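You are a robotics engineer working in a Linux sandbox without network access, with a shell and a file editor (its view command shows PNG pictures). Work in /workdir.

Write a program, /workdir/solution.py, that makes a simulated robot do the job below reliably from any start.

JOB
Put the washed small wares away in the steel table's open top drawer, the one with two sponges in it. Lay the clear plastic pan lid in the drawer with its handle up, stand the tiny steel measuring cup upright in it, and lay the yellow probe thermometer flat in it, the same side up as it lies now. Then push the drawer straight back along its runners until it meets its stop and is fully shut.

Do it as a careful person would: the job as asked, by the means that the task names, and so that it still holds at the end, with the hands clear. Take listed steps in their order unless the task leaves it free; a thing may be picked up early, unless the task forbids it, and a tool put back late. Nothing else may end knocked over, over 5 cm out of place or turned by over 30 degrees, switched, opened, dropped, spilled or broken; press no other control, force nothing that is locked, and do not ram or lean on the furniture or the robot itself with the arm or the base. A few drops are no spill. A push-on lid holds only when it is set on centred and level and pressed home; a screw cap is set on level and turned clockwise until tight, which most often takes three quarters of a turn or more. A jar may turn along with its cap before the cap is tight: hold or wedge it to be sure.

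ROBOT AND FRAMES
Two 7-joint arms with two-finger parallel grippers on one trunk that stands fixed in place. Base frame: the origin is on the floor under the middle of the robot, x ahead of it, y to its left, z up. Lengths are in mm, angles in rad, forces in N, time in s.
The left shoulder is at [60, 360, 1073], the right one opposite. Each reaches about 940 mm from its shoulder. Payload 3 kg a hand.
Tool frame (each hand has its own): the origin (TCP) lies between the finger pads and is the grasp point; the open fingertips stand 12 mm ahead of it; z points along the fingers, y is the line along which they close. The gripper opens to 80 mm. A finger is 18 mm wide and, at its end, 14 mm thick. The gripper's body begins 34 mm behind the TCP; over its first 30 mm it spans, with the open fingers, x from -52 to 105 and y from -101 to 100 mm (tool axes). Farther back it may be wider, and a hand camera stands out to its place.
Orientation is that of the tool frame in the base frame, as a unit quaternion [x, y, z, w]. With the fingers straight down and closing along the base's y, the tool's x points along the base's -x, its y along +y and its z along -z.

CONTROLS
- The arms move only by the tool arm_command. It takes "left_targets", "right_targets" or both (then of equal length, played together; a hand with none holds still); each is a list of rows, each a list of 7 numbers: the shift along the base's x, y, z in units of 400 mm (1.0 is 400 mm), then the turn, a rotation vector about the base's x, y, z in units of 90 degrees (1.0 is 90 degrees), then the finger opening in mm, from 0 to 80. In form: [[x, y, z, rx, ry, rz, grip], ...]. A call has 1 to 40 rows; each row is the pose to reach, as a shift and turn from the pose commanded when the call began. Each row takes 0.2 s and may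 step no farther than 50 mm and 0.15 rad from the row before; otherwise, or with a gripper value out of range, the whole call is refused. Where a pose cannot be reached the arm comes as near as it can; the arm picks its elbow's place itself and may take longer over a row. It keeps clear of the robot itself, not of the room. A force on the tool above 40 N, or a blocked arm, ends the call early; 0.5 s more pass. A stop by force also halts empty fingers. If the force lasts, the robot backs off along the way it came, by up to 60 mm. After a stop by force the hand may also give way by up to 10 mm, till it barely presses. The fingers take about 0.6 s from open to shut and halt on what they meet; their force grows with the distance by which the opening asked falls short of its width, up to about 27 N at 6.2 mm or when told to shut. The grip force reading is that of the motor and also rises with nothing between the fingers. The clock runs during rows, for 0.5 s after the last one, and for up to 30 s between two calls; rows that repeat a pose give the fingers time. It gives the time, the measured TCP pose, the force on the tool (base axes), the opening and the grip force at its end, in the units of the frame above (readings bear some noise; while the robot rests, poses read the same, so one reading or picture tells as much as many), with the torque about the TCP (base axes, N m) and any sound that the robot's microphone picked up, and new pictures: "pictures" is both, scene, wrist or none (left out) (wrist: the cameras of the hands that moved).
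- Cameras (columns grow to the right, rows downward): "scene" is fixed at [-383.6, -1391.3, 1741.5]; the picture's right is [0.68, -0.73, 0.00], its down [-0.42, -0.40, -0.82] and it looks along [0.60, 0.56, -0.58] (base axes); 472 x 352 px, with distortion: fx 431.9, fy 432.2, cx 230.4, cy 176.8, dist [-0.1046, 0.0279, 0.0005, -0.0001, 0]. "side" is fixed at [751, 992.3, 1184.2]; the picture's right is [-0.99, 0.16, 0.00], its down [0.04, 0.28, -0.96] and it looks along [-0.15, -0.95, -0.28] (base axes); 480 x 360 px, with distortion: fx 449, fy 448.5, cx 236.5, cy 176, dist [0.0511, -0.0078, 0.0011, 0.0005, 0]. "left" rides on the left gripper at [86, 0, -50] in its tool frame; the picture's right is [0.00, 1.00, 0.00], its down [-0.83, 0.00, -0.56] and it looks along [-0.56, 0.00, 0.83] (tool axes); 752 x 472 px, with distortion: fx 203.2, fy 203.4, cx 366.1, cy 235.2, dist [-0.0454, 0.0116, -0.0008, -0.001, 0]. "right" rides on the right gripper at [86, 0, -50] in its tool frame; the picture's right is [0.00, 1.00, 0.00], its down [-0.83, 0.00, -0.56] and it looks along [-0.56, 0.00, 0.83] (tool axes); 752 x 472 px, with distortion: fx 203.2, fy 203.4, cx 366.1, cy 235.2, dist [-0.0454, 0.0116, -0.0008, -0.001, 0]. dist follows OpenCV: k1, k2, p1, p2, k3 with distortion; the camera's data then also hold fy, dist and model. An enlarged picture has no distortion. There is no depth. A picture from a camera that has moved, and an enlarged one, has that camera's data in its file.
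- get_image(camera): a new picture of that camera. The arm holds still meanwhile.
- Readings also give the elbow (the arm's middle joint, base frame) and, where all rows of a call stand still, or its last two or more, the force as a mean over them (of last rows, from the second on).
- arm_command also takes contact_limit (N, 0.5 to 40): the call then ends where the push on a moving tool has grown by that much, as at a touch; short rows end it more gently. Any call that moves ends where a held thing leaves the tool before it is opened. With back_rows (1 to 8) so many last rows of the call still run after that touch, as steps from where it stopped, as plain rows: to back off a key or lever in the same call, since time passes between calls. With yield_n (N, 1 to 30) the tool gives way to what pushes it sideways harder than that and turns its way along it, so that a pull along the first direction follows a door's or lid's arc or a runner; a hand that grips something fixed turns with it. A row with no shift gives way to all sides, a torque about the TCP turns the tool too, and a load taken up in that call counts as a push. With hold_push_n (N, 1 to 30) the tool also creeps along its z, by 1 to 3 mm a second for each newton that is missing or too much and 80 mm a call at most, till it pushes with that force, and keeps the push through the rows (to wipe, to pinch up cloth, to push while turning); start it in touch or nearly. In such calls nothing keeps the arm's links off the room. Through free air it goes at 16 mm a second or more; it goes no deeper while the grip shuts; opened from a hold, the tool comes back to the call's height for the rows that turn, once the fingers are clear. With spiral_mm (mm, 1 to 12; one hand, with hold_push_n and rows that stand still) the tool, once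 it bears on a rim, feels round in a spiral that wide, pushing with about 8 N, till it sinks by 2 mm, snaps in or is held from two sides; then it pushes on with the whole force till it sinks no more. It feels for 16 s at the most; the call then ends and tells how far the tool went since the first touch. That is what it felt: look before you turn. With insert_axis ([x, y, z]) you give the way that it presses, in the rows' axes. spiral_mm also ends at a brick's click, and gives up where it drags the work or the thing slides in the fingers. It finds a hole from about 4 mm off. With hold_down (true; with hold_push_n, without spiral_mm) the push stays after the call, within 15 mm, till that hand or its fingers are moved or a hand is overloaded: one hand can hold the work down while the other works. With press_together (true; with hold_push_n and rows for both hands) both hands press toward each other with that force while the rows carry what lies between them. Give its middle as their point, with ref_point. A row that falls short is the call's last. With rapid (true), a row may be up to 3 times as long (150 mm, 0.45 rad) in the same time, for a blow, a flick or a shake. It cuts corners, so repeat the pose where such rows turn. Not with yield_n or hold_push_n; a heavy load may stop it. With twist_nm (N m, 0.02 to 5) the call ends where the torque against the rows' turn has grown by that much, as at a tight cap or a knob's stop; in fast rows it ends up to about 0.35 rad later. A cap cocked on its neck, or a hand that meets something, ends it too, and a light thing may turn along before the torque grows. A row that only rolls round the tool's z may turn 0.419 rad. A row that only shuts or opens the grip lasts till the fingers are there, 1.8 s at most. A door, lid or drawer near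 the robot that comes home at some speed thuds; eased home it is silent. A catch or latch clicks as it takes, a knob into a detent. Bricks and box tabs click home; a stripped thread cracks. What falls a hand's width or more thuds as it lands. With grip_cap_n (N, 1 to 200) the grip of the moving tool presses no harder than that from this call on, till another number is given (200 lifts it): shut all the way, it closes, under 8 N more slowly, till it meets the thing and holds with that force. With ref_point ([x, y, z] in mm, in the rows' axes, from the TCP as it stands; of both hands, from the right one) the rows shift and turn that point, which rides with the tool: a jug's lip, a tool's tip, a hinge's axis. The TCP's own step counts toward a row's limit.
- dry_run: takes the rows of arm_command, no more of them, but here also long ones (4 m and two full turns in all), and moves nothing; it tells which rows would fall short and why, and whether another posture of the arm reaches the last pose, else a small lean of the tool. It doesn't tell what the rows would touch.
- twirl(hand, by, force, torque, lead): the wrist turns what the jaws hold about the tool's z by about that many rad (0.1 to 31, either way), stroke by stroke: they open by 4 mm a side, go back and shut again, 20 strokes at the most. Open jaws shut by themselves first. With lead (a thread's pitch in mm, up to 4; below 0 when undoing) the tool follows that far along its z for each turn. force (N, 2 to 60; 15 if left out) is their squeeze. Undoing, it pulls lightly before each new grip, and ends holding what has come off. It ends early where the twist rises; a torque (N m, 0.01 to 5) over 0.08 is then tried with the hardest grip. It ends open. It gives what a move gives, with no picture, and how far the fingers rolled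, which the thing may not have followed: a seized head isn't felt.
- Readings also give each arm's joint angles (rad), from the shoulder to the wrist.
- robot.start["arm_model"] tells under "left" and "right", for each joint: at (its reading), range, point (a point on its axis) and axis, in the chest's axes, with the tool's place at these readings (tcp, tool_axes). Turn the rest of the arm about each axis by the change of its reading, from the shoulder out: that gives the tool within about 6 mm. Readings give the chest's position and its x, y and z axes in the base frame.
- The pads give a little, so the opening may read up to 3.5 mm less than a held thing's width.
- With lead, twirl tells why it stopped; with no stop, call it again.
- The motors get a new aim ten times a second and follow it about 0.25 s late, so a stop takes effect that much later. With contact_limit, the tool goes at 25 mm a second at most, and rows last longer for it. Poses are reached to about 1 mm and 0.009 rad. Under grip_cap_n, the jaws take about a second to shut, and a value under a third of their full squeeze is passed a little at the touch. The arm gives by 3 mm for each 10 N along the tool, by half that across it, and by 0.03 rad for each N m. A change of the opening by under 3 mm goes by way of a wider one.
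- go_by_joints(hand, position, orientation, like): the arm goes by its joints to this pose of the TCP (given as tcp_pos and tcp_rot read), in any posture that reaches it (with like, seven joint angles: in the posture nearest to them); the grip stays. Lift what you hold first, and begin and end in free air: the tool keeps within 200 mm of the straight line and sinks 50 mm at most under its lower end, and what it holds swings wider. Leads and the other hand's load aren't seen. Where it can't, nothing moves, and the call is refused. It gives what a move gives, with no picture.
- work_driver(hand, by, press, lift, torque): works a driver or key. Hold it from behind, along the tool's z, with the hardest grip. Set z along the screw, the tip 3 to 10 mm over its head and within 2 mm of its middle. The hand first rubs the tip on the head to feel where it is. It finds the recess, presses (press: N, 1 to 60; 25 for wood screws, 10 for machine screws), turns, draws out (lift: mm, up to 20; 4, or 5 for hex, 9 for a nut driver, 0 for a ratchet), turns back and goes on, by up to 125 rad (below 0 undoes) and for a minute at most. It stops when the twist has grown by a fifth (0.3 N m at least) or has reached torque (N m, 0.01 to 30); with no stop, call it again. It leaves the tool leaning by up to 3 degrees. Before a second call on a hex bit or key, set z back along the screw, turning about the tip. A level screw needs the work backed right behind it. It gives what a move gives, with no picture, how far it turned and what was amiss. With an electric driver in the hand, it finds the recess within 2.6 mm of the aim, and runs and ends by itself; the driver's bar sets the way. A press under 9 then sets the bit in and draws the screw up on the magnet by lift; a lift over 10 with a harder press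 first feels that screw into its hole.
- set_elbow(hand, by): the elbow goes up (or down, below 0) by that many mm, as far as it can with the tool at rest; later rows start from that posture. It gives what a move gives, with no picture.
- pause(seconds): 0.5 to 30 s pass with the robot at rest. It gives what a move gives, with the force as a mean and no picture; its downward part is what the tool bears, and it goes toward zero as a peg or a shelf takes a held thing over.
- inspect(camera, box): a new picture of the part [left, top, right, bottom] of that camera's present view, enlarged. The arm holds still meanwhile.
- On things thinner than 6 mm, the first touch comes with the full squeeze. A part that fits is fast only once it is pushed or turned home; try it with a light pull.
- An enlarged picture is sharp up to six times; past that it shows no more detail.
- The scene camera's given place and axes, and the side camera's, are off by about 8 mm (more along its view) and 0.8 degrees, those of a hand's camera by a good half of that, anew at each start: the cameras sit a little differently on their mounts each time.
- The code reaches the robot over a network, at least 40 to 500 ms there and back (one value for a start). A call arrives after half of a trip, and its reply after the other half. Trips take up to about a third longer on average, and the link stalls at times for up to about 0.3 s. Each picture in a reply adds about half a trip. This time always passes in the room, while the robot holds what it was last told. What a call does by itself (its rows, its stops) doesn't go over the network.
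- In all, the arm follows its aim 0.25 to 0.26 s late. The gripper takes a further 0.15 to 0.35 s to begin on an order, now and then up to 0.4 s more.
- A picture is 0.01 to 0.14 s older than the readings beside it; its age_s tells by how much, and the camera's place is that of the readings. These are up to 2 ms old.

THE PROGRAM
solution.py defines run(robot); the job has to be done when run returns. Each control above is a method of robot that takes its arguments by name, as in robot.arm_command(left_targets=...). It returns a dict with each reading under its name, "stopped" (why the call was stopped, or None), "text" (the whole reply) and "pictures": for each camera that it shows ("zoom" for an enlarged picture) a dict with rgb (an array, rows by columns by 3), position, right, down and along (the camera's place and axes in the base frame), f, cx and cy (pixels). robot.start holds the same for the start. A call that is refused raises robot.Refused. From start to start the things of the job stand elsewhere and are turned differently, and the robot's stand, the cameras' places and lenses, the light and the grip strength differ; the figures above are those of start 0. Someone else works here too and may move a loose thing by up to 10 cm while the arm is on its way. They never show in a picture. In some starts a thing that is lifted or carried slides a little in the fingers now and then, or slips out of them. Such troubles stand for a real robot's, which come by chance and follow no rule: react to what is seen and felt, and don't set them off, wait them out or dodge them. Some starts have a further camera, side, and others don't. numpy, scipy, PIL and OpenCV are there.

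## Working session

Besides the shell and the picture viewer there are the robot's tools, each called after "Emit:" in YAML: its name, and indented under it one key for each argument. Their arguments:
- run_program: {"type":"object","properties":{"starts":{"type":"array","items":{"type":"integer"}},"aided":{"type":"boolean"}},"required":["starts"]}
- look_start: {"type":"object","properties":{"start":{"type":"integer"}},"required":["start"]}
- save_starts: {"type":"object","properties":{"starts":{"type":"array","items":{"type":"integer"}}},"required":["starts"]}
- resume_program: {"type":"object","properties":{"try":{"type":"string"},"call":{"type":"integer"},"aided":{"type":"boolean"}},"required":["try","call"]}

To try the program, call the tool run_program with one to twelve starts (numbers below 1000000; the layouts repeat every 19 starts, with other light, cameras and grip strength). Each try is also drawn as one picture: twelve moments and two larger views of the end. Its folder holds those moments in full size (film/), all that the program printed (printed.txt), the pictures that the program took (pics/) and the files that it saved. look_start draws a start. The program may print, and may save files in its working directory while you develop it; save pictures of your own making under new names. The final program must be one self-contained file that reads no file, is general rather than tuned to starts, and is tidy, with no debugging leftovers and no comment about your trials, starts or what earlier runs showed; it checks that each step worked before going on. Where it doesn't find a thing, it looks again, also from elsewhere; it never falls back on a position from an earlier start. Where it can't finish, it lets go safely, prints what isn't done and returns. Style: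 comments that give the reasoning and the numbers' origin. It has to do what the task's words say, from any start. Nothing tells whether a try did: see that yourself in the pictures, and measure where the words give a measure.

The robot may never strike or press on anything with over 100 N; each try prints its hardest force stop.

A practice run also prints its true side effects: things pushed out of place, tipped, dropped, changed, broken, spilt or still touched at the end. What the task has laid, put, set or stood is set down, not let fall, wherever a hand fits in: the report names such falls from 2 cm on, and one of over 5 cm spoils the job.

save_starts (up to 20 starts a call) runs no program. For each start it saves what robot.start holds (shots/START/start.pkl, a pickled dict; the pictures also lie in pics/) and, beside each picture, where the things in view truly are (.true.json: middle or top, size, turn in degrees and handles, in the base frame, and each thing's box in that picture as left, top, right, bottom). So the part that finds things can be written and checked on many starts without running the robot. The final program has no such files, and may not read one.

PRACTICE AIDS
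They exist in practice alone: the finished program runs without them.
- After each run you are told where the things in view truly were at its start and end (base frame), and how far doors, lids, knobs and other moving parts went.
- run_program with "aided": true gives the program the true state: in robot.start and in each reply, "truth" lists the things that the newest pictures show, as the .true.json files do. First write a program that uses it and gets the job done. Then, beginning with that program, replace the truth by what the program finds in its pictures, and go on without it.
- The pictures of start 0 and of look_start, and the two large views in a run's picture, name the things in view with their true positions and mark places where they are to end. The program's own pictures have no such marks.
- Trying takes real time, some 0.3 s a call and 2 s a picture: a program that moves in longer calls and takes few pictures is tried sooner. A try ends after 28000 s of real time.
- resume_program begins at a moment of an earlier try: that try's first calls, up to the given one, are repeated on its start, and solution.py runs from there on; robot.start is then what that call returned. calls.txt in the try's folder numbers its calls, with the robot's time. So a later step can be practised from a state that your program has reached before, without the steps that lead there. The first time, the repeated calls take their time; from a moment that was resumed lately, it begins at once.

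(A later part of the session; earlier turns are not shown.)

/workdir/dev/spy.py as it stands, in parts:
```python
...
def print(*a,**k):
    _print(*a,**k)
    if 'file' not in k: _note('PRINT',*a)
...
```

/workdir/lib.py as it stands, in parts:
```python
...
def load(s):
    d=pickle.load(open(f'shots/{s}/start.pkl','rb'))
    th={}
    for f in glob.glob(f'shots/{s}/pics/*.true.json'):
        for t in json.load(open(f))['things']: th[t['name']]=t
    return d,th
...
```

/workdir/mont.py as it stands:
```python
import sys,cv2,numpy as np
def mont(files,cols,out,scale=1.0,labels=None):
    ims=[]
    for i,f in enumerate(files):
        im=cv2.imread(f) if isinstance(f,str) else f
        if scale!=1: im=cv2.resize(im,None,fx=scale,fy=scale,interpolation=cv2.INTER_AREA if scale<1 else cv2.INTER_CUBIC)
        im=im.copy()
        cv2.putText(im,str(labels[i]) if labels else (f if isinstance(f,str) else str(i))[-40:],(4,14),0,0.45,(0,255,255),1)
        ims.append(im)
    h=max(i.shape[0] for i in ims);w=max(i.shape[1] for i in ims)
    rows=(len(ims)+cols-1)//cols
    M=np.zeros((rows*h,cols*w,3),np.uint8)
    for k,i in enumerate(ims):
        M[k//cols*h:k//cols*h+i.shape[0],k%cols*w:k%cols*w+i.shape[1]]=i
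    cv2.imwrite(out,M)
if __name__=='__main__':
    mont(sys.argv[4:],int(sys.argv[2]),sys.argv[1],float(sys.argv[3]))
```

```bash
cd /workdir && cat src/p4_find.py src/p5_arm.py
```

```text
# ---------------------------------------------------------------- finding the things

# score is the share of the outline that shows; display_up is told for the thermometer only.
# A lid that lies askew has its middle `lift` over the surface, and is square to a hand with this lean.
Sighting = namedtuple('Sighting', 'place yaw surface score display_up lift lean', defaults=[None, 0.0, UPRIGHT])


def rounded_outline(half_length, half_width, rounding, spacing):
    """Rows of x, y and the normal's angle around a rectangle with round corners."""
    rows = []
    for quarter, (a, b) in enumerate([(half_length, half_width), (half_width, half_length)] * 2):
        side = [(a, y, 0.0) for y in np.arange(rounding - b, b - rounding, spacing)]
        corner = [(*(rounding * (heading(t) - 1) + (a, b)), t) for t in np.arange(0, np.pi / 2, spacing / rounding)]
        rows.append(np.array(side + corner) @ turned(quarter * np.pi / 2).T + quarter * np.pi / 2 * UP)
    return np.vstack(rows)


# A shape lists outlines, each with its height over the surface and its share of the score.
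LID_SHAPE = ((14, 0.40, rounded_outline(88, 81.5, 20, 3)),       # flange
             (3, 0.35, rounded_outline(84, 77.5, 17, 3)),        # plate
             (20, 0.25, rounded_outline(27, 4.5, 4.5, 2)))       # handle, along the long side
CUP_SHAPE = ((40, 1.0, rounded_outline(29.3, 29.3, 29.3, 1)),)   # rim; the foot is narrower
THERMOMETER_SHAPE = ((14, 0.5, rounded_outline(50, 16, 6, 2)),   # body
                     (9, 0.5, np.array([(x, 0, np.pi / 2) for x in range(58, 140, 2)])))  # probe


def off_sponges(rgb, cells):
    """A sponge's green and blue edges would pass for a part of any outline."""
    return ~grown(rgb[..., 0] < 0.7 * rgb.max(2) - 6, cells)


def thin_lines(rgb):
    """What is left of a picture without the lamps' smooth glare."""
    return rgb - cv2.GaussianBlur(rgb, (0, 0), 2.4)


def match(view, frame, shape, surface, area, step, yaws, grain, faint=False):
    """The place in the area and the turn at which the shape lies best on the picture's edges."""
    pad = int(max(np.hypot(*outline[:, :2].T).max() for *_, outline in shape) / step) + 2
    grid = Grid(widened(area, pad * step), step)
    fields = []
    for height, *_ in shape:
        rgb, seen = view.top(frame, grid, surface.z + height)
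        seen &= off_sponges(rgb, int(9 / step))
        fields.append(edge_field(thin_lines(rgb) if faint else rgb, seen, grain))
    found = []
    for yaw in yaws:
        score = 0
        for field, (_, share, outline) in zip(fields, shape):
            stencil = np.zeros((2 * pad + 1, 2 * pad + 1, 2), np.float32)
            cells = np.rint(outline[:, :2] @ turned(yaw)[:2, :2].T / step).astype(int) + pad
            np.add.at(stencil, tuple(cells.T), heading(2 * (outline[:, 2] + yaw)) * share / len(outline))
            score = score + cv2.matchTemplate(field, stencil, cv2.TM_CCORR)
        best = np.unravel_index(score.argmax(), score.shape)
        found.append(Sighting(grid.place(np.add(best, pad)), yaw, surface, score[best]))
    return max(found, key=lambda sighting: sighting.score)


def find_lid(view, frame, surface, area):
    rough = match(view, frame, LID_SHAPE, surface, area, 2.0, np.radians(np.arange(0, 180, 4)), 0.8, faint=True)
    # The lid is nearly square, so the fine look tries it both ways.
    yaws = rough.yaw + np.radians([quarter + k for quarter in (0, 90) for k in range(-4, 5)])
    return match(view, frame, LID_SHAPE, surface, around(rough.place, 12), 1.0, yaws, 0.8)


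def fit_lid_askew(view, frame, surface, seed):
    """The lid's pose in space that lies best on the picture's edges, near the line of sight to a level match."""
    field = edge_field(thin_lines(view.rgb), (view.usable > 0) & off_sponges(view.rgb, 4), 0.8)
    marks = np.vstack([np.insert(outline[::3], 2, [[height], [share / len(outline[::3])]], 1)
                       for height, share, outline in LID_SHAPE])
    points, shares, tangents = marks[:, :3], marks[:, 3], at(heading(marks[:, 4] + np.pi / 2), 0)
    through = at(seed.place, seed.surface.z)
    sight = frame.from_base(view.place) - through

    def middle(x):  # x holds the shift along u and v, the lift, the yaw and the lean
        return through + np.multiply.outer(surface.z + x[2] - through[2], sight / sight[2]) + at(x[:2].T, 0)

    def misfit(x):
        axes = np.swapaxes(leaned(x[4:].T) @ turned(x[3]), 1, 2)
        on, beyond = (view.pixels(view.ray(frame, middle(x)[:, None] + p @ axes)) for p in (points, points + tangents))
        doubled = heading(2 * bearing((beyond - on)[..., ::-1]))
        facing = np.clip(axes[:, 2] @ unit(sight) / 0.6, 0, 1)  # seen edge-on, it would fit any straight line
        return facing * ((cv2.remap(field, on, None, cv2.INTER_LINEAR) * doubled).sum(-1) @ shares)

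    # What it can lie on is 50 mm high at most, which tips it by up to 0.5 rad.
    limits = [(-45, 45), (-45, 45), (-5, 65), (seed.yaw - 0.5, seed.yaw + 2.1), (-0.5, 0.5), (-0.5, 0.5)]
    fit = differential_evolution(misfit, limits, strategy='randtobest1bin', popsize=25, maxiter=80, tol=0,
                                 seed=0, polish=False, vectorized=True, updating='deferred')
    return Sighting(middle(fit.x)[:2], fit.x[3], surface, -fit.fun, None, fit.x[2], fit.x[4:])


def find_lid_askew(view, frame, surface, area):
    """A lid that has slipped may lie on a rim, across the gap beside the table, or on another thing."""
    seeds = [find_lid(view, frame, surface._replace(z=surface.z + lift), area) for lift in (0, 30)]
    best = max((fit_lid_askew(view, frame, surface, seed) for seed in seeds), key=lambda sighting: sighting.score)
    return best._replace(score=best.score - 0.06)  # being freer, the fit gains that much on anything


def find_cup(view, frame, surface, area):
    rough = match(view, frame, CUP_SHAPE, surface, area, 2.0, [0.0], 4.0)
    return match(view, frame, CUP_SHAPE, surface, around(rough.place, 6), 1.0, [0.0], 2.5)


def yellowness(rgb):
    tint = rgb[..., :2].min(-1) - rgb[..., 2]
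    return tint, tint > 0.25 * rgb.max(-1) + 15  # the body has 0.4 to 0.8, the brush's bristles less


def find_thermometer(view, frame, surface, area):
    """Its place is the middle of the 100 x 32 mm yellow body; its yaw points along the probe."""
    grid = Grid(widened(area, 70), 1.5)
    rgb, seen = view.top(frame, grid, surface.z + 11)
    found = [Sighting(np.full(2, np.inf), 0.0, surface, 0.0)]
    for patch in patches(*yellowness(rgb), seen, grid):
        if 85 < patch.length < 130 and 24 < patch.width < 62:  # seen aslant, its side adds to it
            yaws = patch.yaw + np.radians([end + k for end in (0, 180) for k in range(-5, 6)])
            best = match(view, frame, THERMOMETER_SHAPE, surface, around(patch.middle, 5), 1.0, yaws, 2.5)
            body = Frame(*frame.to_base(at(best.place, 0))[:2], frame.yaw + best.yaw)
            window, _ = view.top(body, Grid((-20, 20, -6, 6), 1.0), surface.z + 18)
            found.append(best._replace(display_up=yellowness(window)[1].mean() < 0.5))
    return max(found, key=lambda sighting: sighting.score)


# surfaces          where it may lie, at first or after a slip
# sure              a score that nothing else in the room reaches
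# grip_height       leaves the fingertips (12 mm past the TCP) some mm over the surface, or over the
#                   lid's plate; the cup is taken by its rim, where it is widest
# opening, release  the jaws' width before the grip, and on letting go among the other things
# held              the jaws' reading on the thing
# inset             how far from a surface's edges its middle is to stay
# plan              discs (place along its yaw, radius) that cover it as seen from above
Thing = namedtuple('Thing', 'name surfaces find sure height grip_height grip_offset opening release held inset plan')
LID = Thing('pan lid', (DRAWER, TABLE, BOARD), find_lid, sure=0.55, height=14, grip_height=23, grip_offset=10,
            opening=50, release=50, held=9.3, inset=125, plan=((-12, 86), (12, 86)))
CUP = Thing('measuring cup', (DRAWER, TABLE), find_cup, sure=0.62, height=40, grip_height=35, grip_offset=0,
            opening=80, release=80, held=58.0, inset=70, plan=((0, 30),))
THERMOMETER = Thing('thermometer', (DRAWER, TABLE), find_thermometer, sure=0.6, height=18, grip_height=16,
                    grip_offset=0, opening=65, release=46, held=31.5, inset=75,
                    plan=(*((x, 17) for x in range(-34, 35, 17)), *((x, 4) for x in range(60, 161, 10))))


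# ---------------------------------------------------------------- the arms

# From the robot's arm model: the links' lengths, the wrist's place behind and beside the TCP,
# and the angles by which the cranked links stand off their joints' axes.
UPPER_ARM, FOREARM, TOOL_LENGTH, WRIST_OFFSET = 326.6, 392.8, 207.0, 88.0
UPPER_CRANK, FOREARM_CRANK = 0.255, 0.212
MAX_ROLL = 2.55    # the last joint turns 2.86 rad each way from its middle
ROW_TURN = 0.13    # a row may turn by 0.15 rad
HAND_ROOM = 150.0  # the hand stands out 110 mm from the TCP's axis; the rest is margin


def tool_axes(yaw, lean=UPRIGHT):
    """The tool's axes: fingers down, camera toward yaw, then the whole hand leaned."""
    c, s = heading(yaw)
    return leaned(lean) @ [[c, s, 0], [s, -c, 0], [0, 0, -1]]


def yaw_and_lean(axes):
    z = axes[:, 2]
    lean = heading(bearing(z)) * np.arccos(np.clip(-z[2], -1, 1))
    return bearing(leaned(-lean) @ axes[:, 0]), lean


def corner_angles(span):
    """The angles at the shoulder and at the wrist in the triangle that the arm forms."""
    cosines = [(a * a + span ** 2 - b * b) / (2 * a * span) for a, b in ((UPPER_ARM, FOREARM), (FOREARM, UPPER_ARM))]
    return np.arccos(np.clip(cosines, -1, 1))


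class Arm:
    """One arm, moved and read in the room frame."""

    def __init__(self, robot, side):
        self.robot, self.side = robot, side
        self.sign = 1 if side == 'right' else -1  # the left arm mirrors the right
        self.frame, self.free_radius = Frame(), np.inf
        self.reading = robot.start
        self.opening = 80.0
        self.held = None
        self.lost = {}  # for each thing that has slipped out, where the hand was then

    def enter(self, frame):
        """Take on the room frame, and work out how far out the hand can go round without meeting the bin."""
        self.frame = frame
        self.free_radius = clearance(at([self.shoulder], HANGING_BIN.bottom), HAND_ROOM, [HANGING_BIN])

    def read(self, name):
        return np.array(self.reading[f'{self.side}_{name}'], float)

    @property
    def shoulder(self):
        return self.frame.from_base([60, -360 * self.sign, 1073])

    @property
    def tcp(self):
        return self.frame.from_base(self.read('tcp_pos'))

    @property
    def axes(self):
        return self.frame.axes.T @ Rotation.from_quat(self.read('tcp_rot')).as_matrix()

    def outward(self, point):
        return bearing(np.asarray(point)[..., :2] - self.shoulder[:2])

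    def roll(self, point, yaw):
        """How far the last joint stands from its middle with the camera toward yaw."""
        return wrap(yaw - self.outward(point) - np.pi - self.sign * np.pi / 4)

    def wrist(self, point, axes):
        """The wrist's place, and the direction in which the tool stands out beside it."""
        z, reach = axes[:, 2], point - self.shoulder
        beside = unit(reach - (reach @ z)[..., None] * z)
        return point - TOOL_LENGTH * z - WRIST_OFFSET * beside, beside

    def slack(self, point, axes):
        """By how much the arm is short of full stretch in this pose."""
        return UPPER_ARM + FOREARM - distance(self.wrist(point, axes)[0], self.shoulder)

    def radius(self, point):
        return distance(point[:2], self.shoulder[:2])

    def drawn_in(self, point, by):
        return point - at(max(by, 0) * heading(self.outward(point)), 0)

    def within_reach(self, point, axes):
        while self.slack(point, axes) < 2 and self.radius(point) > 300:
            point = self.drawn_in(point, 1)
        return point

    def path(self, point, yaw, lean, step):
        """Poses from here on, evenly spaced and in reach; the hand turns the way its joint allows."""
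        point0, (yaw0, lean0) = self.tcp, yaw_and_lean(self.axes)
        point, lean = np.asarray(point, float), lean0 if lean is None else np.asarray(lean)
        turn = 0.0 if yaw is None else (wrap(self.outward(point) - self.outward(point0))
                                        + self.roll(point, yaw) - self.roll(point0, yaw0))
        count = int(max(distance(point, point0) / step, (abs(turn) + distance(lean, lean0)) / ROW_TURN)) + 1
        poses = [(point0, self.axes)]
        for part in np.arange(1, count + 1) / count:
            axes = tool_axes(yaw0 + part * turn, lean0 + part * (lean - lean0))
            poses.append((self.within_reach(point0 + part * (point - point0), axes), axes))
        return poses

    def play(self, start, poses, **options):
        """One call that goes through the poses; returns why it was stopped, or None."""
        rows = []
        for point, axes in poses:
            shift, turn = point - start[0], Rotation.from_matrix(axes @ start[1].T).as_rotvec()
            rows.append([*(self.frame.axes @ shift / 400), *(self.frame.axes @ turn / (np.pi / 2)), self.opening])
        try:
            self.take(self.robot.arm_command(**{f'{self.side}_targets': rows}, **options))
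        except self.robot.Refused as refusal:
            raise Setback(f'a move of the {self.side} arm was refused: {refusal}') from None
        return self.reading['stopped']

    def take(self, reading):
        self.reading = reading
        if self.held and self.read('width') < 4:  # less than the lid's handle, the thinnest hold
            thing, self.held = self.held, None
            self.lost[thing] = self.tcp
            raise Setback(f'the {thing.name} has slipped out of the fingers')

    def check_arrival(self, point):
        if self.reading['stopped']:
            raise Impasse(f"the {self.side} arm was stopped: {self.reading['stopped']}")
        if distance(self.tcp, point) > 12:  # near full stretch it may sag by some mm
            raise Setback(f'the {self.side} arm fell short of its aim')

    def move(self, point, yaw=None, lean=None, step=40.0, feel=None):
        """Go straight to a pose by `step` mm a row. With `feel` (N), stop at a touch and return True."""
        poses = self.path(point, yaw, lean, step)
        rows = 40 if yaw is None else int(3 / ROW_TURN)  # a call must turn by less than half a turn
        options = {'contact_limit': feel} if feel else {}
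        for first in range(0, len(poses) - 1, rows):
            if self.play(poses[first], poses[first + 1:first + 1 + rows], **options):
                if feel:
                    return True
                break
        self.check_arrival(poses[-1][0])
        return False

    def shift(self, by, **options):
        return self.move(self.tcp + by, **options)

    def push_to(self, point, step=5.0, feel=12.0):
        """Push on to a point, or return True where two touches in one place show a stop.

        The drawer's runners take about 3.5 N, and starting it moving some 5 N more.
        """
        last = None
        while self.move(point, step=step, feel=feel):
            if last is not None and distance(last, point) - distance(self.tcp, point) < 1.5:
                return True
            last = self.tcp
        return False

    def fingers(self, opening):
        self.opening, self.held = float(opening), None
        here = (self.tcp, self.axes)
        self.play(here, [here] * 3)

    def grip(self, thing):
        self.fingers(0)
        # The pads give by up to 3.5 mm. After a slip the check is tighter, since a cup that has
        # landed on its rim looks much the same, but is 5 mm narrower where it is gripped.
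        if abs(self.read('width') - thing.held) > (3 if thing in self.lost else 5):
            raise Setback(f'the fingers did not close on the {thing.name} as they should')
        self.held = thing
        self.lost.pop(thing, None)

    def rise(self):
        if self.tcp[2] < TRAVEL_Z - 10:
            self.move(at(self.tcp, TRAVEL_Z))

    def draw_in(self):
        excess = self.radius(self.tcp) - self.free_radius
        if excess > 10:
            self.move(self.drawn_in(self.tcp, excess))

    def posture(self, point, axes):
        """The joint angles for a pose, with the elbow over the line from shoulder to hand."""
        outward, (yaw, lean) = self.outward(point), yaw_and_lean(axes)
        reach = self.wrist(point, axes)[0] - self.shoulder
        at_shoulder, at_wrist = corner_angles(np.linalg.norm(reach))
        from_vertical = np.arccos(unit(reach)[2])
        upper, fore = from_vertical - at_shoulder - UPPER_CRANK, from_vertical + at_wrist + FOREARM_CRANK
        return np.array([self.sign * wrap(outward + self.frame.yaw), upper, 0, fore - upper, 0,
                         np.pi - fore - lean @ heading(outward), -self.sign * self.roll(point, yaw) - np.pi / 4])

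    def swing(self, point, yaw, lean=UPRIGHT):
        """Go through free air to a pose. The hand goes round the shoulder, so it passes the bin drawn in."""
        point = np.asarray(point, float)
        if (self.tcp[1] < HANGING_BIN.place[1]) != (point[1] < HANGING_BIN.place[1]):
            self.draw_in()
            excess = self.radius(point) - self.free_radius
            if excess > 10:
                self.go_by_joints(self.drawn_in(point, excess), yaw, lean)
        self.go_by_joints(point, yaw, lean)

    def go_by_joints(self, point, yaw, lean):
        """Go into the posture for which reach and room are worked out.

        On straight moves the arm lets its elbow drift aside, till a joint meets its end.
        """
        axes = tool_axes(yaw, lean)
        point = self.within_reach(point, axes)
        try:
            self.take(self.robot.go_by_joints(
                hand=self.side, position=self.frame.to_base(point).tolist(), like=self.posture(point, axes).tolist(),
                orientation=Rotation.from_matrix(self.frame.axes @ axes).as_quat().tolist()))
        except self.robot.Refused:
            self.move(point, yaw, lean)
        self.check_arrival(point)

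    def park(self):
        """Before its own shoulder and above everything nearby, out of the other arm's way."""
        self.rise()
        self.swing(self.frame.from_base([400, -430 * self.sign, 1180]), np.pi - self.frame.yaw)
```

```bash
cd /workdir && cat src/p6_room.py; cat build.sh; cat show.py; cat lg.py; ls runs | tail -30
```

```text
# ---------------------------------------------------------------- room to move

# The hand as balls (x, y, z, radius in the tool frame): body, box, camera, handles, flange.
HAND_BALLS = np.array(
    [(x, y, z, 10) for x in (-22, 22) for y in (-92, -46, 0, 46, 92) for z in (-44, -90)]
    + [(-45, y, z, 8) for y in (-10, 10) for z in (-46, -72)] + [(88, 0, -65, 22)]
    + [(x, y, -125, 22) for x in (-20, 20) for y in (-68, 68)]
    + [(0, 0, z, 46) for z in range(-130, -260, -20)], float)
FINGER_BALLS = ((7, 3, 9), (12, -12, 10), (18, -26, 11))  # outside the pad, z, radius
# The wrist's fork and the forearm: to the arm's left, back along the forearm, radius.
WRIST_BALLS = np.array([(-10, 0, 50), (20, 0, 52), (50, 0, 52), (75, 0, 52), (95, 0, 37), (90, 40, 40),
                        (90, 80, 35), (85, 120, 35), (80, 160, 35), (0, 220, 58), (0, 300, 58)], float)

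Block = namedtuple('Block', 'place yaw half_sides rounding bottom top')


def box(u0, u1, v0, v1, bottom, top):
    return Block(((u0 + u1) / 2, (v0 + v1) / 2), 0.0, ((u1 - u0) / 2, (v1 - v0) / 2), 0, bottom, top)


def blocks_of(thing, place, yaw, surface):
    top = surface.z + thing.height
    if thing is LID:
        return [Block(place, yaw, (88, 81), 20, surface.z, top), Block(place, yaw, (28, 5), 0, surface.z, top + 10)]
    return [Block(place + x * heading(yaw), 0.0, (r, r), r, surface.z, top) for x, r in thing.plan]


# The furniture as measured, in the room frame.
HANGING_BIN = box(489, 800, -500, -305, 1095, 1335)  # on the wall, between table and drainboard
PAILS = box(540, 800, -292, 150, TABLE_Z, 1040)      # the strip at the table's back where they stand
BOARD_RIM = [box(100, 700, -440, -400, BOARD_Z, 890), box(100, 135, -1500, -400, BOARD_Z, 890)]
TABLE_TOP = [box(0, 900, -292, 1500, 840, TABLE_Z), box(22, 900, -292, 300, 800, 840)]  # and its frame
SURROUNDINGS = [*BOARD_RIM, HANGING_BIN, PAILS]


def drawer_walls(drawn_out):
    front = 22 - drawn_out
    return [box(front, 225, 247, 256, 600, WALL_TOP), box(front, 225, -256, -247, 600, WALL_TOP),
            box(front, front + 7, -256, 256, 600, WALL_TOP), box(front - 18, front, -280, 280, 600, PANEL_TOP)]


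def arm_balls(arm, points, axes, opening):
    """The balls (middles for each TCP in points, radii) that cover the right hand and forearm."""
    fingers = [(0, side * (opening / 2 + y), z, r) for side in (-1, 1) for y, z, r in FINGER_BALLS]
    hand = np.vstack([HAND_BALLS, fingers])
    wrist, beside = arm.wrist(points, axes)
    back = unit(arm.shoulder - wrist)
    rise = corner_angles(distance(arm.shoulder, wrist))[1][:, None] + FOREARM_CRANK
    forearm = back * np.cos(rise) + unit(UP - back[:, 2:] * back) * np.sin(rise)
    links = wrist[:, None] + WRIST_BALLS[:, :2] @ np.stack([np.cross(beside, axes[:, 2]), forearm], 1)
    return np.hstack([points[:, None] + hand[:, :3] @ axes.T, links]), np.hstack([hand[:, 3], WRIST_BALLS[:, 2]])


def thing_balls(thing, places, yaw, surface):
    along, radii = np.transpose(thing.plan)
    return at(places[:, None] + np.outer(along, heading(yaw)), surface.z + 5), radii


def clearance(middles, radii, blocks):
    """For each set of balls, the smallest gap to any of the blocks."""
    least = np.full(middles.shape[:-2], np.inf)
    for block in blocks:
        local = abs((middles[..., :2] - block.place) @ turned(block.yaw)[:2, :2])
        aside = np.linalg.norm(np.maximum(local - block.half_sides + block.rounding, 0), axis=-1) - block.rounding
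        above = np.maximum(block.bottom - middles[..., 2], middles[..., 2] - block.top)
        least = np.minimum(least, (np.hypot(np.maximum(aside, 0), np.maximum(above, 0)) - radii).min(-1))
    return least


def way_down(middles, radii, blocks):
    """The smallest gap at the end of a way straight down, or to what overhangs that way."""
    passing = [clearance(middles + lift * UP, radii, [*TABLE_TOP, HANGING_BIN]) for lift in (60, 120, 170, 215)]
    return np.min([clearance(middles, radii, blocks), *passing], 0)


Spot = namedtuple('Spot', 'room tcp yaw middles radii')


def free_spots(arm, thing, turn, blocks):
    """Where the hand can set the thing down in the drawer, roomiest first.

    turn is the thing's yaw less the hand's. A mm of the arm's slack is worth 2.5 mm of gap,
    since an arm near full stretch only has to get there, not to keep off anything.
    """
    # Between these limits the hand has a chance to fit between the panel, the walls and the table.
    points = at(Grid((-230, -50, -200, 200), 7).places.reshape(-1, 2), DRAWER_Z + thing.grip_height)
    spots = []
    for yaw in np.radians(np.arange(0, 360, 90 if thing is CUP else 30)):
        axes = tool_axes(yaw)
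        tcps = points[(arm.slack(points, axes) > 4) & (abs(arm.roll(points, yaw)) < MAX_ROLL)]
        parts = arm_balls(arm, tcps, axes, thing.release), thing_balls(thing, tcps[:, :2], yaw + turn, DRAWER)
        middles, radii = (np.hstack(both) for both in zip(*parts))
        room = np.minimum(way_down(middles, radii, blocks), 2.5 * arm.slack(tcps, axes))
        spots += [Spot(room[k], tcps[k], yaw, middles[k], radii) for k in np.flatnonzero(room > 2)]
    return sorted(spots, key=lambda spot: -spot.room)


def best_spot(arm, thing, turn, blocks):
    """The roomiest spot; for the cup, the one that also leaves the most room for the thermometer."""
    spots = free_spots(arm, thing, turn, blocks)
    if not spots:
        raise Impasse(f'there is no room for the {thing.name} where the hand can go')
    # Neighbouring spots are much alike, so a sample of the roomier ones will do.
    later = free_spots(arm, THERMOMETER, 0.0, blocks)[:800:5] if thing is CUP else []
    if not later:
        return spots[0]
    rooms, middles = np.array([spot.room for spot in later]), np.array([spot.middles for spot in later])

    def room_for_both(spot):
        gaps = clearance(middles, later[0].radii, blocks_of(CUP, spot.tcp[:2], 0.0, DRAWER))
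        return min(spot.room, np.minimum(rooms, gaps).max())

    return max(spots[:1500:3], key=room_for_both)
cd /workdir; cat src/p*.py > v/clean.py; if [ "$1" = clean ]; then cp v/clean.py solution.py; else cat v/clean.py dev/spy.py > solution.py; fi; python3 -c "import solution" && wc -l solution.py
import sys,glob,json
from mont import mont
r=sys.argv[1];fs=sorted(glob.glob(f'runs/{r}*/view_*.png'))
sel=[int(x) for x in sys.argv[4:]]
fs=[f for f in fs if not sel or int(f.split('view_')[1][:3]) in sel]
mont(fs,int(sys.argv[2]),'v/a.png',float(sys.argv[3]),[f.split('view_')[1][:3]+' c'+str(json.load(open(f[:-3]+'json'))['call'])+' '+json.load(open(f[:-3]+'json'))['label'][:30] for f in fs])
import sys,re,glob
f=glob.glob(f'runs/{sys.argv[1]}*/log.txt')[0];a,b=int(sys.argv[2]),int(sys.argv[3]);full=len(sys.argv)>4
n=0
for l in open(f):
    m=re.match(r'(\d+) ',l)
    if m:n=int(m.group(1))
    if a<=n<=b:
        if not full: l=re.sub(r' q \[.*?\] E \[.*?\]','',l)
        l=re.sub(r'(-?\d{3,})\.\d',r'\1',l)
        print(re.sub(r' +',' ',l.rstrip().replace('arm_comm ','').replace(', ',' '))[:260])
021_start127
021_start128
021_start129
021_start130
021_start131
021_start132
022_start122
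022_start129
022_start130
023_start122
023_start129
023_start130
024_start114
024_start117
024_start119
024_start121
024_start127
024_start129
024_start43
024_start55
024_start69
024_start91
025_start103
025_start124
025_start125
025_start131
026_start103
026_start124
026_start128
026_start129
```

```bash
cd /workdir && python3 lg.py 026_start124 95 135; cat runs/026_start124/printed.txt | head -40; ls runs/026_start124 | head -80
```

```text
95 188 go_by_jo r go_by_joints<swing<approach [658 -377 1006] F [-0.4 0.0 0.2] w 79.5 0.0
 # sight thermometer 880 [ 101. -251.] 113 0.89 True OK truth [ 103. -254. 889.] 113 tilt 0
97 190 r approach [662 -373 936] F [-0.1 -0.5 -0.1] w 64.6 0.1
 # sight thermometer 880 [ 101. -251.] 113 0.88 True OK truth [ 103. -254. 889.] 113 tilt 0
99 192 r close_on [661 -370 894] F [0.1 1.1 -0.5] w 64.6 0.2
100 194 r fingers<grip<close_on [661 -371 894] F [0.5 0.5 -0.2] w 31.3 32.3
101 196 r _lay2 [661 -373 939] F [-0.1 -0.3 -1.6] w 31.3 32.1
102 196 r rise<_lay2 [661 -372 966] F [0.2 -0.5 -0.7] w 31.3 32.5
103 199 go_by_jo r go_by_joints<swing<_lay2 [532 -77.1 965] F [0.3 1.0 -0.7] w 31.3 32.3
104 200 r fingers<_lay2 [532 -77.2 965] F [-1.0 0.0 -0.5] w 79.9 0.1 heard: thud thud
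 # PRINT DROP thermometer [-200. -135.]
 # PRINT Setback: dropped for practice.
105 202 r fingers<back_off [532 -77.2 965] F [0.5 0.2 0.2] w 79.9 0.2
106 203 r fingers<back_off [532 -77.2 965] F [0.8 1.2 -0.3] w 79.9 0.1
107 205 go_by_jo r go_by_joints<swing<look_over<search [593 -121 965] F [0.3 0.0 0.1] w 79.9 0.1
 # sight thermometer 625 [-200. -141.] 86 0.94 True OK truth [-201. -139. 633.] 85 tilt 0
109 209 go_by_jo r go_by_joints<swing<approach [546 -81.4 964] F [-0.4 0.4 -1.2] w 79.9 0.0
110 211 r approach [548 -81.9 750] F [-0.2 0.2 -0.2] w 64.6 0.1
 # sight thermometer 625 [-200. -133.] 87 0.82 True OK truth [-201. -139. 633.] 85 tilt 0
112 213 r approach [540 -75.1 680] F [-0.3 -0.8 0.1] w 64.6 0.0
 # sight thermometer 625 [inf inf] 0 0.00 None NONE truth [-201. -139. 633.] 85 tilt 0
 # PRINT Setback: the thermometer is no longer to be seen where it was.
114 214 r fingers<back_off [540 -75.1 680] F [-0.1 0.3 0.3] w 64.6 0.1
115 216 r rise<back_off [537 -78.6 963] F [-0.3 -0.9 -0.5] w 64.6 0.1
116 218 r fingers<back_off [537 -78.6 963] F [-0.7 -0.8 -0.7] w 79.7 0.1
117 220 go_by_jo r go_by_joints<swing<look_over<search [594 -121 964] F [-1.0 0.6 0.9] w 79.7 0.0
 # sight thermometer 625 [-201. -141.] 86 0.94 True OK truth [-201. -139. 633.] 85 tilt 0
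119 224 go_by_jo r go_by_joints<swing<approach [546 -80.6 965] F [0.3 1.1 0.4] w 79.7 0.1
120 226 r approach [546 -82.2 747] F [-0.2 0.1 0.2] w 64.7 0.0
 # sight thermometer 625 [-200. -135.] 86 0.85 True OK truth [-201. -139. 633.] 85 tilt 0
122 227 r approach [539 -76.7 681] F [0.1 -0.7 1.1] w 64.7 0.1
 # sight thermometer 625 [inf inf] 0 0.00 None NONE truth [-201. -139. 633.] 85 tilt 0
 # PRINT Setback: the thermometer is no longer to be seen where it was.
124 229 r fingers<back_off [539 -76.5 679] F [0.9 0.0 -0.1] w 64.7 0.1
125 231 r rise<back_off [540 -75.7 966] F [0.5 -0.3 -2.1] w 64.7 0.1
126 233 r fingers<back_off [540 -75.5 967] F [0.2 0.4 -0.7] w 79.8 0.0
127 235 go_by_jo r go_by_joints<swing<look_over<search [594 -121 964] F [-0.1 -0.2 -0.9] w 79.8 0.2
 # sight thermometer 625 [-200. -141.] 86 0.94 True OK truth [-201. -139. 633.] 85 tilt 0
129 239 go_by_jo r go_by_joints<swing<approach [546 -82.1 965] F [0.5 -0.9 0.2] w 79.8 0.1
130 241 r approach [547 -81.7 752] F [-0.1 0.3 0.2] w 64.8 0.0
 # sight thermometer 625 [-200. -136.] 86 0.90 True OK truth [-201. -139. 633.] 85 tilt 0
132 242 r approach [537 -76.0 678] F [0.6 -0.3 -0.3] w 64.8 0.0
 # sight thermometer 625 [inf inf] 0 0.00 None NONE truth [-201. -139. 633.] 85 tilt 0
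 # PRINT Setback: the thermometer is no longer to be seen where it was.
134 244 r fingers<back_off [537 -76.7 677] F [-0.6 0.5 0.0] w 64.8 0.1
135 246 r rise<back_off [535 -77.1 963] F [0.9 0.1 -0.5] w 64.8 0.1
Setback: dropped for practice.
Setback: dropped for practice.
Setback: dropped for practice.
Setback: the thermometer is no longer to be seen where it was.
Setback: the thermometer is no longer to be seen where it was.
Setback: the thermometer is no longer to be seen where it was.
Setback: the thermometer is no longer to be seen where it was.
Setback: the thermometer is no longer to be seen where it was.
Setback: the thermometer is no longer to be seen where it was.
Setback: the thermometer is no longer to be seen where it was.
Not done: the thermometer is not in the drawer as it should be.
calls.txt
film
film.png
log.txt
pics
printed.txt
solution.py
view_000_scene.json
view_000_scene.png
view_001_right.json
view_001_right.png
view_002_left.json
view_002_left.png
view_003_side.json
view_003_side.png
view_004_right.json
view_004_right.png
view_005_right.json
view_005_right.png
view_006_right.json
view_006_right.png
view_007_right.json
view_007_right.png
view_008_right.json
view_008_right.png
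view_009_right.json
view_009_right.png
view_010_right.json
view_010_right.png
view_011_right.json
view_011_right.png
view_012_right.json
view_012_right.png
view_013_right.json
view_013_right.png
view_014_right.json
view_014_right.png
view_015_right.json
view_015_right.png
view_016_right.json
view_016_right.png
view_017_right.json
view_017_right.png
view_018_right.json
view_018_right.png
view_019_right.json
view_019_right.png
view_020_right.json
view_020_right.png
view_021_right.json
view_021_right.png
view_022_right.json
view_022_right.png
view_023_right.json
view_023_right.png
view_024_right.json
view_024_right.png
view_025_right.json
view_025_right.png
view_026_right.json
view_026_right.png
view_027_right.json
view_027_right.png
view_028_right.json
view_028_right.png
view_029_right.json
view_029_right.png
view_030_right.json
view_030_right.png
view_031_right.json
view_031_right.png
view_032_right.json
view_032_right.png
view_033_right.json
view_033_right.png
view_034_right.json
view_034_right.png
view_035_right.json
view_035_right.png
view_036_right.json
```

```bash
cd /workdir && for f in runs/026_start124/view_*.json; do python3 -c "
import json,sys
j=json.load(open('$f')); print('$f'[-18:], j['call'], j['label'][:40])"; done | sed -n 25,40p
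```

```text
iew_024_right.json 94 look<look_over<search
iew_025_right.json 96 look<look_again<approach
iew_026_right.json 98 look<look_again<approach
iew_027_right.json 108 look<look_over<search
iew_028_right.json 111 look<look_again<approach
iew_029_right.json 113 look<look_again<approach
iew_030_right.json 118 look<look_over<search
iew_031_right.json 121 look<look_again<approach
iew_032_right.json 123 look<look_again<approach
iew_033_right.json 128 look<look_over<search
iew_034_right.json 131 look<look_again<approach
iew_035_right.json 133 look<look_again<approach
iew_036_right.json 138 look<look_over<search
iew_037_right.json 141 look<look_again<approach
iew_038_right.json 143 look<look_again<approach
iew_039_right.json 148 look<look_over<search
```

```bash
cd /workdir && python3 show.py 026_start124 2 1 26 27 28 29
```

```text
(no output)
```

View /workdir/v/a.png

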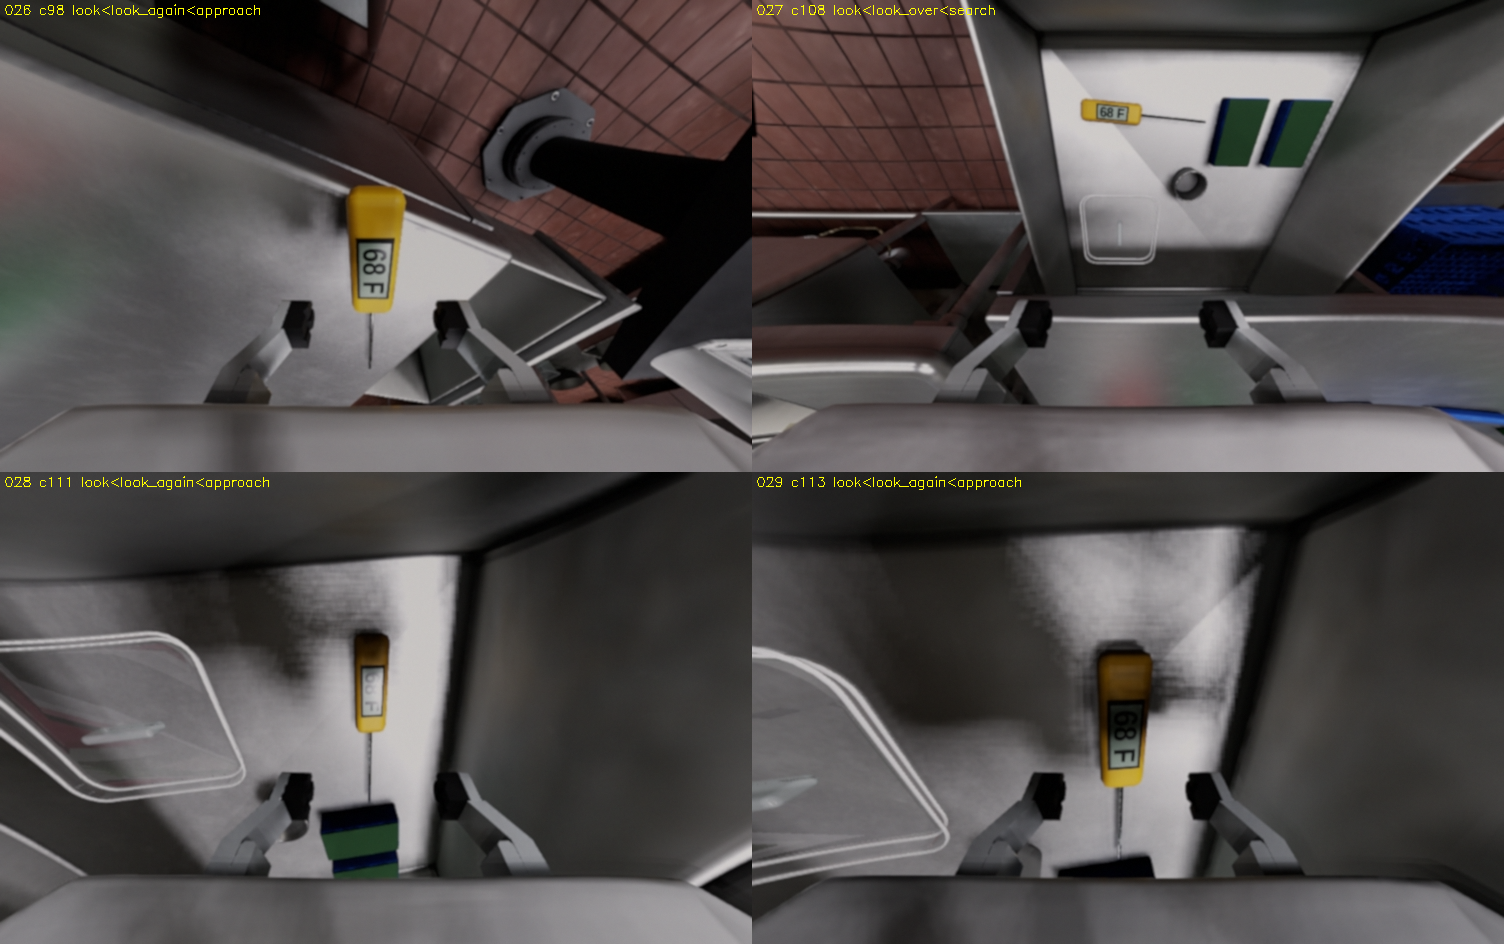

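```bash
cd /workdir && cat tv.py; cat dev/spy.py; cat lib.py | head -60
```

```text
import json,glob,sys,numpy as np,cv2
for f in sorted(glob.glob('src/p[1-6]_*.py')): exec(open(f).read())
import lib
from mont import mont
def true_frame(T):
    t=T['landing table top drawer tray'];a=np.radians(t['yaw']+90)
    return Frame(*(np.array(t['top'][:2])+(30+330-T.get('landing table top drawer',{}).get('now',330))*heading(a)*1),a)
def runviews(run):
    out=[]
    for f in sorted(glob.glob(f'runs/{run}*/view_*.png')):
        m=json.load(open(f[:-3]+'json'));m['rgb']=cv2.imread(f)[...,::-1].copy();m['cam']=f[:-4].split('_')[-1];m['n']=int(f.split('view_')[1][:3]);out.append(m)
    return out
def V(m,mount=np.zeros(6)): return View(m,m['width'],mount)
NAMES=dict(lid='clear pan lid',cup='tiny measuring cup',th='probe thermometer')
def where(T,F,k):
    t=T[NAMES[k]];p=F.from_base(t['centre']);yaw=np.radians(t['yaw'])-F.yaw
    if k=='th': p[:2]-=55*heading(yaw)
    return p,wrap(yaw)
def pic(rgb,seen=None):
    im=np.clip(rgb,0,255).astype(np.uint8)[...,::-1].copy()
    if seen is not None: im[~seen]=(im[~seen]*0.3+[60,0,60]).astype(np.uint8)
    return im[::-1,::-1].copy()
import pickle,os
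def calibrated(run):
    ms=runviews(run);f=f'v/cal_{run}.pkl'
    if not os.path.exists(f):
        sv=[m for m in ms if m['cam']=='right' and m['n']>1][:4] if 'survey' in ms[5]['label'] else [m for m in ms if m['cam']=='right' and 'find_room' in m['label']]
        vs=[V(m) for m in sv]
        G,op=rough_room(vs,sponge_pair(vs));e=np.zeros(6);print('rough',true_frame(ms[0]['truth']).from_base(G.origin).round(1),op)
        for it in range(2): G,op,e,ok=fit_room(vs,G,op,e)
        pickle.dump((G.origin,G.yaw,op,e),open(f,'wb'))
    o,y,op,e=pickle.load(open(f,'rb'))
    return ms,Frame(o[0],o[1],y),e
import re
def logged(run):
    d=glob.glob(f'runs/{run}*')[0];l=[x for x in open(d+'/log.txt') if '# fit' in x][-1]
    n=[float(x) for x in re.findall(r'-?\d+\.?\d*',l)]
    return runviews(run),Frame(n[0],n[1],np.radians(n[3])),np.r_[n[5:8],np.radians(n[8:11])]


# ---- development wrapper (not part of the final program) ----
import json as _json, os as _os, sys as _sys
_run = run
class _Spy:
    def __init__(s, robot):
        s._r = robot; s.start = robot.start; s.Refused = robot.Refused; s.n = 0; s.truth = {}; s.k = 0
        s._keep(robot.start, 'start')
    def _keep(s, d, label):
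        if 'right_width' in d: s.last = d
        for t in d.get('truth') or []: s.truth[t['name']] = t
        for c, p in (d.get('pictures') or {}).items():
            name = f'view_{s.k:03d}_{c}'; s.k += 1
            cv2.imwrite(name + '.png', np.ascontiguousarray(p['rgb'][..., ::-1]))
            m = {k: (v.tolist() if hasattr(v, 'tolist') else v) for k, v in p.items() if k != 'rgb'}
            m.update(label=label, call=s.n, truth=s.truth, fresh=[t['name'] for t in d.get('truth') or []], width=s.last.get(c + '_width'), tcp=s.last.get(c + '_tcp_pos'), rot=s.last.get(c + '_tcp_rot'))
            _json.dump(m, open(name + '.json', 'w'), default=lambda o: o.tolist())
    def __getattr__(s, name):
        f = getattr(s._r, name)
        def call(**k):
            fr = _sys._getframe(1); st = []
            while fr and fr.f_code.co_name != 'run': st.append(fr.f_code.co_name); fr = fr.f_back
            label = '<'.join(x for x in st if x not in ('call', 'send', 'move', 'play', 'attempt', 'put_away', 'shift', '_sight2'))
            d = f(**k); s.n += 1
            s._keep(d, label)
            h = 'left' if ('left_targets' in k or k.get('hand') == 'left' or k.get('camera') == 'left') else 'right'
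            extra = [l[:260].replace('the force on the tool changed by as much as was asked; the commanded pose now lies on the row','TOUCH@').split('@')[0] for l in d.get('text', '').split('\n') if l and not l.startswith(('left_', 'right_', 'chest', 'time_s', 'left joints allow', 'right joints allow', 'picture', 'stops so far'))]
            if name == 'get_image':
                return d
            with open('log.txt', 'a') as o:
                print(s.n, d.get('time_s'), name[:8], h[0], label[:50], d.get(h + '_tcp_pos'), 'F', d.get(h + '_force'), 'w', d.get(h + '_width'), d.get(h + '_gripper_force'), 'q', [round(x, 2) for x in d.get(h + '_joint angles', [])], 'E', d.get(h + '_elbow'), *extra, file=o)
            return d
        return call
_NAMES={'pan lid':'clear pan lid','measuring cup':'tiny measuring cup','thermometer':'probe thermometer'}
def _note(*a):
    with open('log.txt','a') as o: print('   #',*a,file=o)
_sight=Job.sight;_box=[]
def _rec(f):
    def g(*a):
        _box.append(f(*a));return _box[-1]
    return g
LID,CUP,THERMOMETER=(t._replace(find=_rec(t.find)) for t in (LID,CUP,THERMOMETER))
find_lid_askew=_rec(find_lid_askew)
def _sight2(self,thing,view,surface,area):
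    r=_sight(self,thing,view,surface,area);n=_box.pop();y0=''
    if _box:
        k=n;n=_box.pop();y0=f" | askew {k.place.round()} {np.degrees(wrap(k.yaw)):.0f} lift {k.lift:.0f} lean {np.degrees(k.lean).round()} {k.score:.2f} level {n.score:.2f}"
        n=max(n,k,key=lambda s:s.score)
    t=self.robot.truth.get(_NAMES[thing.name]);x=''
    if t:
        F=self.arm.frame;p=F.from_base(t['centre']);y=np.radians(t['yaw'])-F.yaw
        if thing.name=='thermometer': p[:2]-=55*heading(y)
        x=f"truth {p.round()} {np.degrees(wrap(y)):.0f} tilt {t['tilt']}"
    _note('sight',thing.name,int(surface.z),n.place.round(),round(np.degrees(wrap(n.yaw))),f'{n.score:.2f}',n.display_up,'OK' if r is n else 'weak' if r else 'NONE',x+y0)
    return r
Job.sight=_sight2
_fit=fit_room
def fit_room(*a):
    r=_fit(*a);_note('fit',r[0].origin.round(1),round(np.degrees(r[0].yaw),2),round(r[1],1),r[2][:3].round(1),np.degrees(r[2][3:]).round(2),r[3]);return r
_print=print
def print(*a,**k):
    _print(*a,**k)
    if 'file' not in k: _note('PRINT',*a)
def run(robot):
    _run(_Spy(robot))
import json,pickle,glob,numpy as np,cv2
def load(s):
    d=pickle.load(open(f'shots/{s}/start.pkl','rb'))
    th={}
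    for f in glob.glob(f'shots/{s}/pics/*.true.json'):
        for t in json.load(open(f))['things']: th[t['name']]=t
    return d,th
def starts(): return sorted(int(x.split('/')[1]) for x in glob.glob('shots/*'))
def frame(th):
    t=th['landing table top drawer tray']; a=np.radians(t['yaw']+90)
    u=np.array([np.cos(a),np.sin(a),0]);v=np.array([-u[1],u[0],0]);o=np.array(t['top'])*[1,1,0]
    return o,np.array([u,v,[0,0,1]]),t['yaw']+90
def project(p,P):
    P=np.asarray(P,float)-p['position']
    z=P@p['along']; zz=np.where(z>1e-6,z,1e-6)
    x=P@p['right']/zz;y=P@p['down']/zz
    d=p.get('dist')
    bad=(z<=1)
    if d is not None:
        r2=x*x+y*y;k=1+r2*(d[0]+r2*(d[1]+r2*d[4]))
        bad=bad|(r2>6.5 if p['f']<300 else r2>1.0)
        x,y=x*k+2*d[2]*x*y+d[3]*(r2+2*x*x),y*k+d[2]*(r2+2*y*y)+2*d[3]*x*y
    uv=np.stack([p['cx']+p['f']*x,p['cy']+p.get('fy',p['f'])*y],-1)
    uv[bad]=-1e4
    return uv
def ortho(p,o,R,z,ur,vr,res):
    us=np.arange(ur[1],ur[0],-res);vs=np.arange(vr[1],vr[0],-res)
    U,V=np.meshgrid(us,vs,indexing='ij')
    P=o+U[...,None]*R[0]+V[...,None]*R[1]+np.array([0,0,z])
    uv=project(p,P).astype(np.float32)
    return cv2.remap(p['rgb'][...,::-1].copy(),uv[...,0],uv[...,1],cv2.INTER_CUBIC)
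def grid(im,ur,vr,res,step=100):
    im=im.copy()
    for u in range(int(np.ceil(ur[0]/step))*step,int(ur[1]),step):
        r=int((ur[1]-u)/res);cv2.line(im,(0,r),(8,r),(0,255,255),1);cv2.putText(im,str(u),(10,r+4),0,0.35,(0,255,255),1)
        for v in range(int(np.ceil(vr[0]/step))*step,int(vr[1]),step):
            c=int((vr[1]-v)/res);cv2.circle(im,(c,r),1,(0,255,255),-1)
    for v in range(int(np.ceil(vr[0]/step))*step,int(vr[1]),step):
        c=int((vr[1]-v)/res);cv2.putText(im,str(v),(c-12,im.shape[0]-5),0,0.35,(0,255,255),1)
    return im
def rays(p,uv):
    uv=np.atleast_2d(np.asarray(uv,float))
    xd=(uv[:,0]-p['cx'])/p['f'];yd=(uv[:,1]-p['cy'])/p.get('fy',p['f'])
    x,y=xd.copy(),yd.copy();d=p.get('dist')
    if d is not None:
        for _ in range(30):
            r2=x*x+y*y;k=1+r2*(d[0]+r2*(d[1]+r2*d[4]))
            x=0.5*x+0.5*(xd-2*d[2]*x*y-d[3]*(r2+2*x*x))/k;y=0.5*y+0.5*(yd-d[2]*(r2+2*y*y)-2*d[3]*x*y)/k
    r=x[:,None]*p['right']+y[:,None]*p['down']+p['along']
    return r/np.linalg.norm(r,axis=1)[:,None]
def tri(obs):
    A=np.zeros((3,3));b=np.zeros(3)
    for c,r in obs:
        M=np.eye(3)-np.outer(r,r);A+=M;b+=M@c
    x=np.linalg.solve(A,b)
    return x,[float(np.round(np.linalg.norm(np.cross(x-c,r)),1)) for c,r in obs]
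def loadpic(f):
    p=json.load(open(f.replace('.png','.json')))
    p={k:(np.array(v) if isinstance(v,list) else v) for k,v in p.items()}
    p['rgb']=cv2.imread(f)[...,::-1].copy();return p
```

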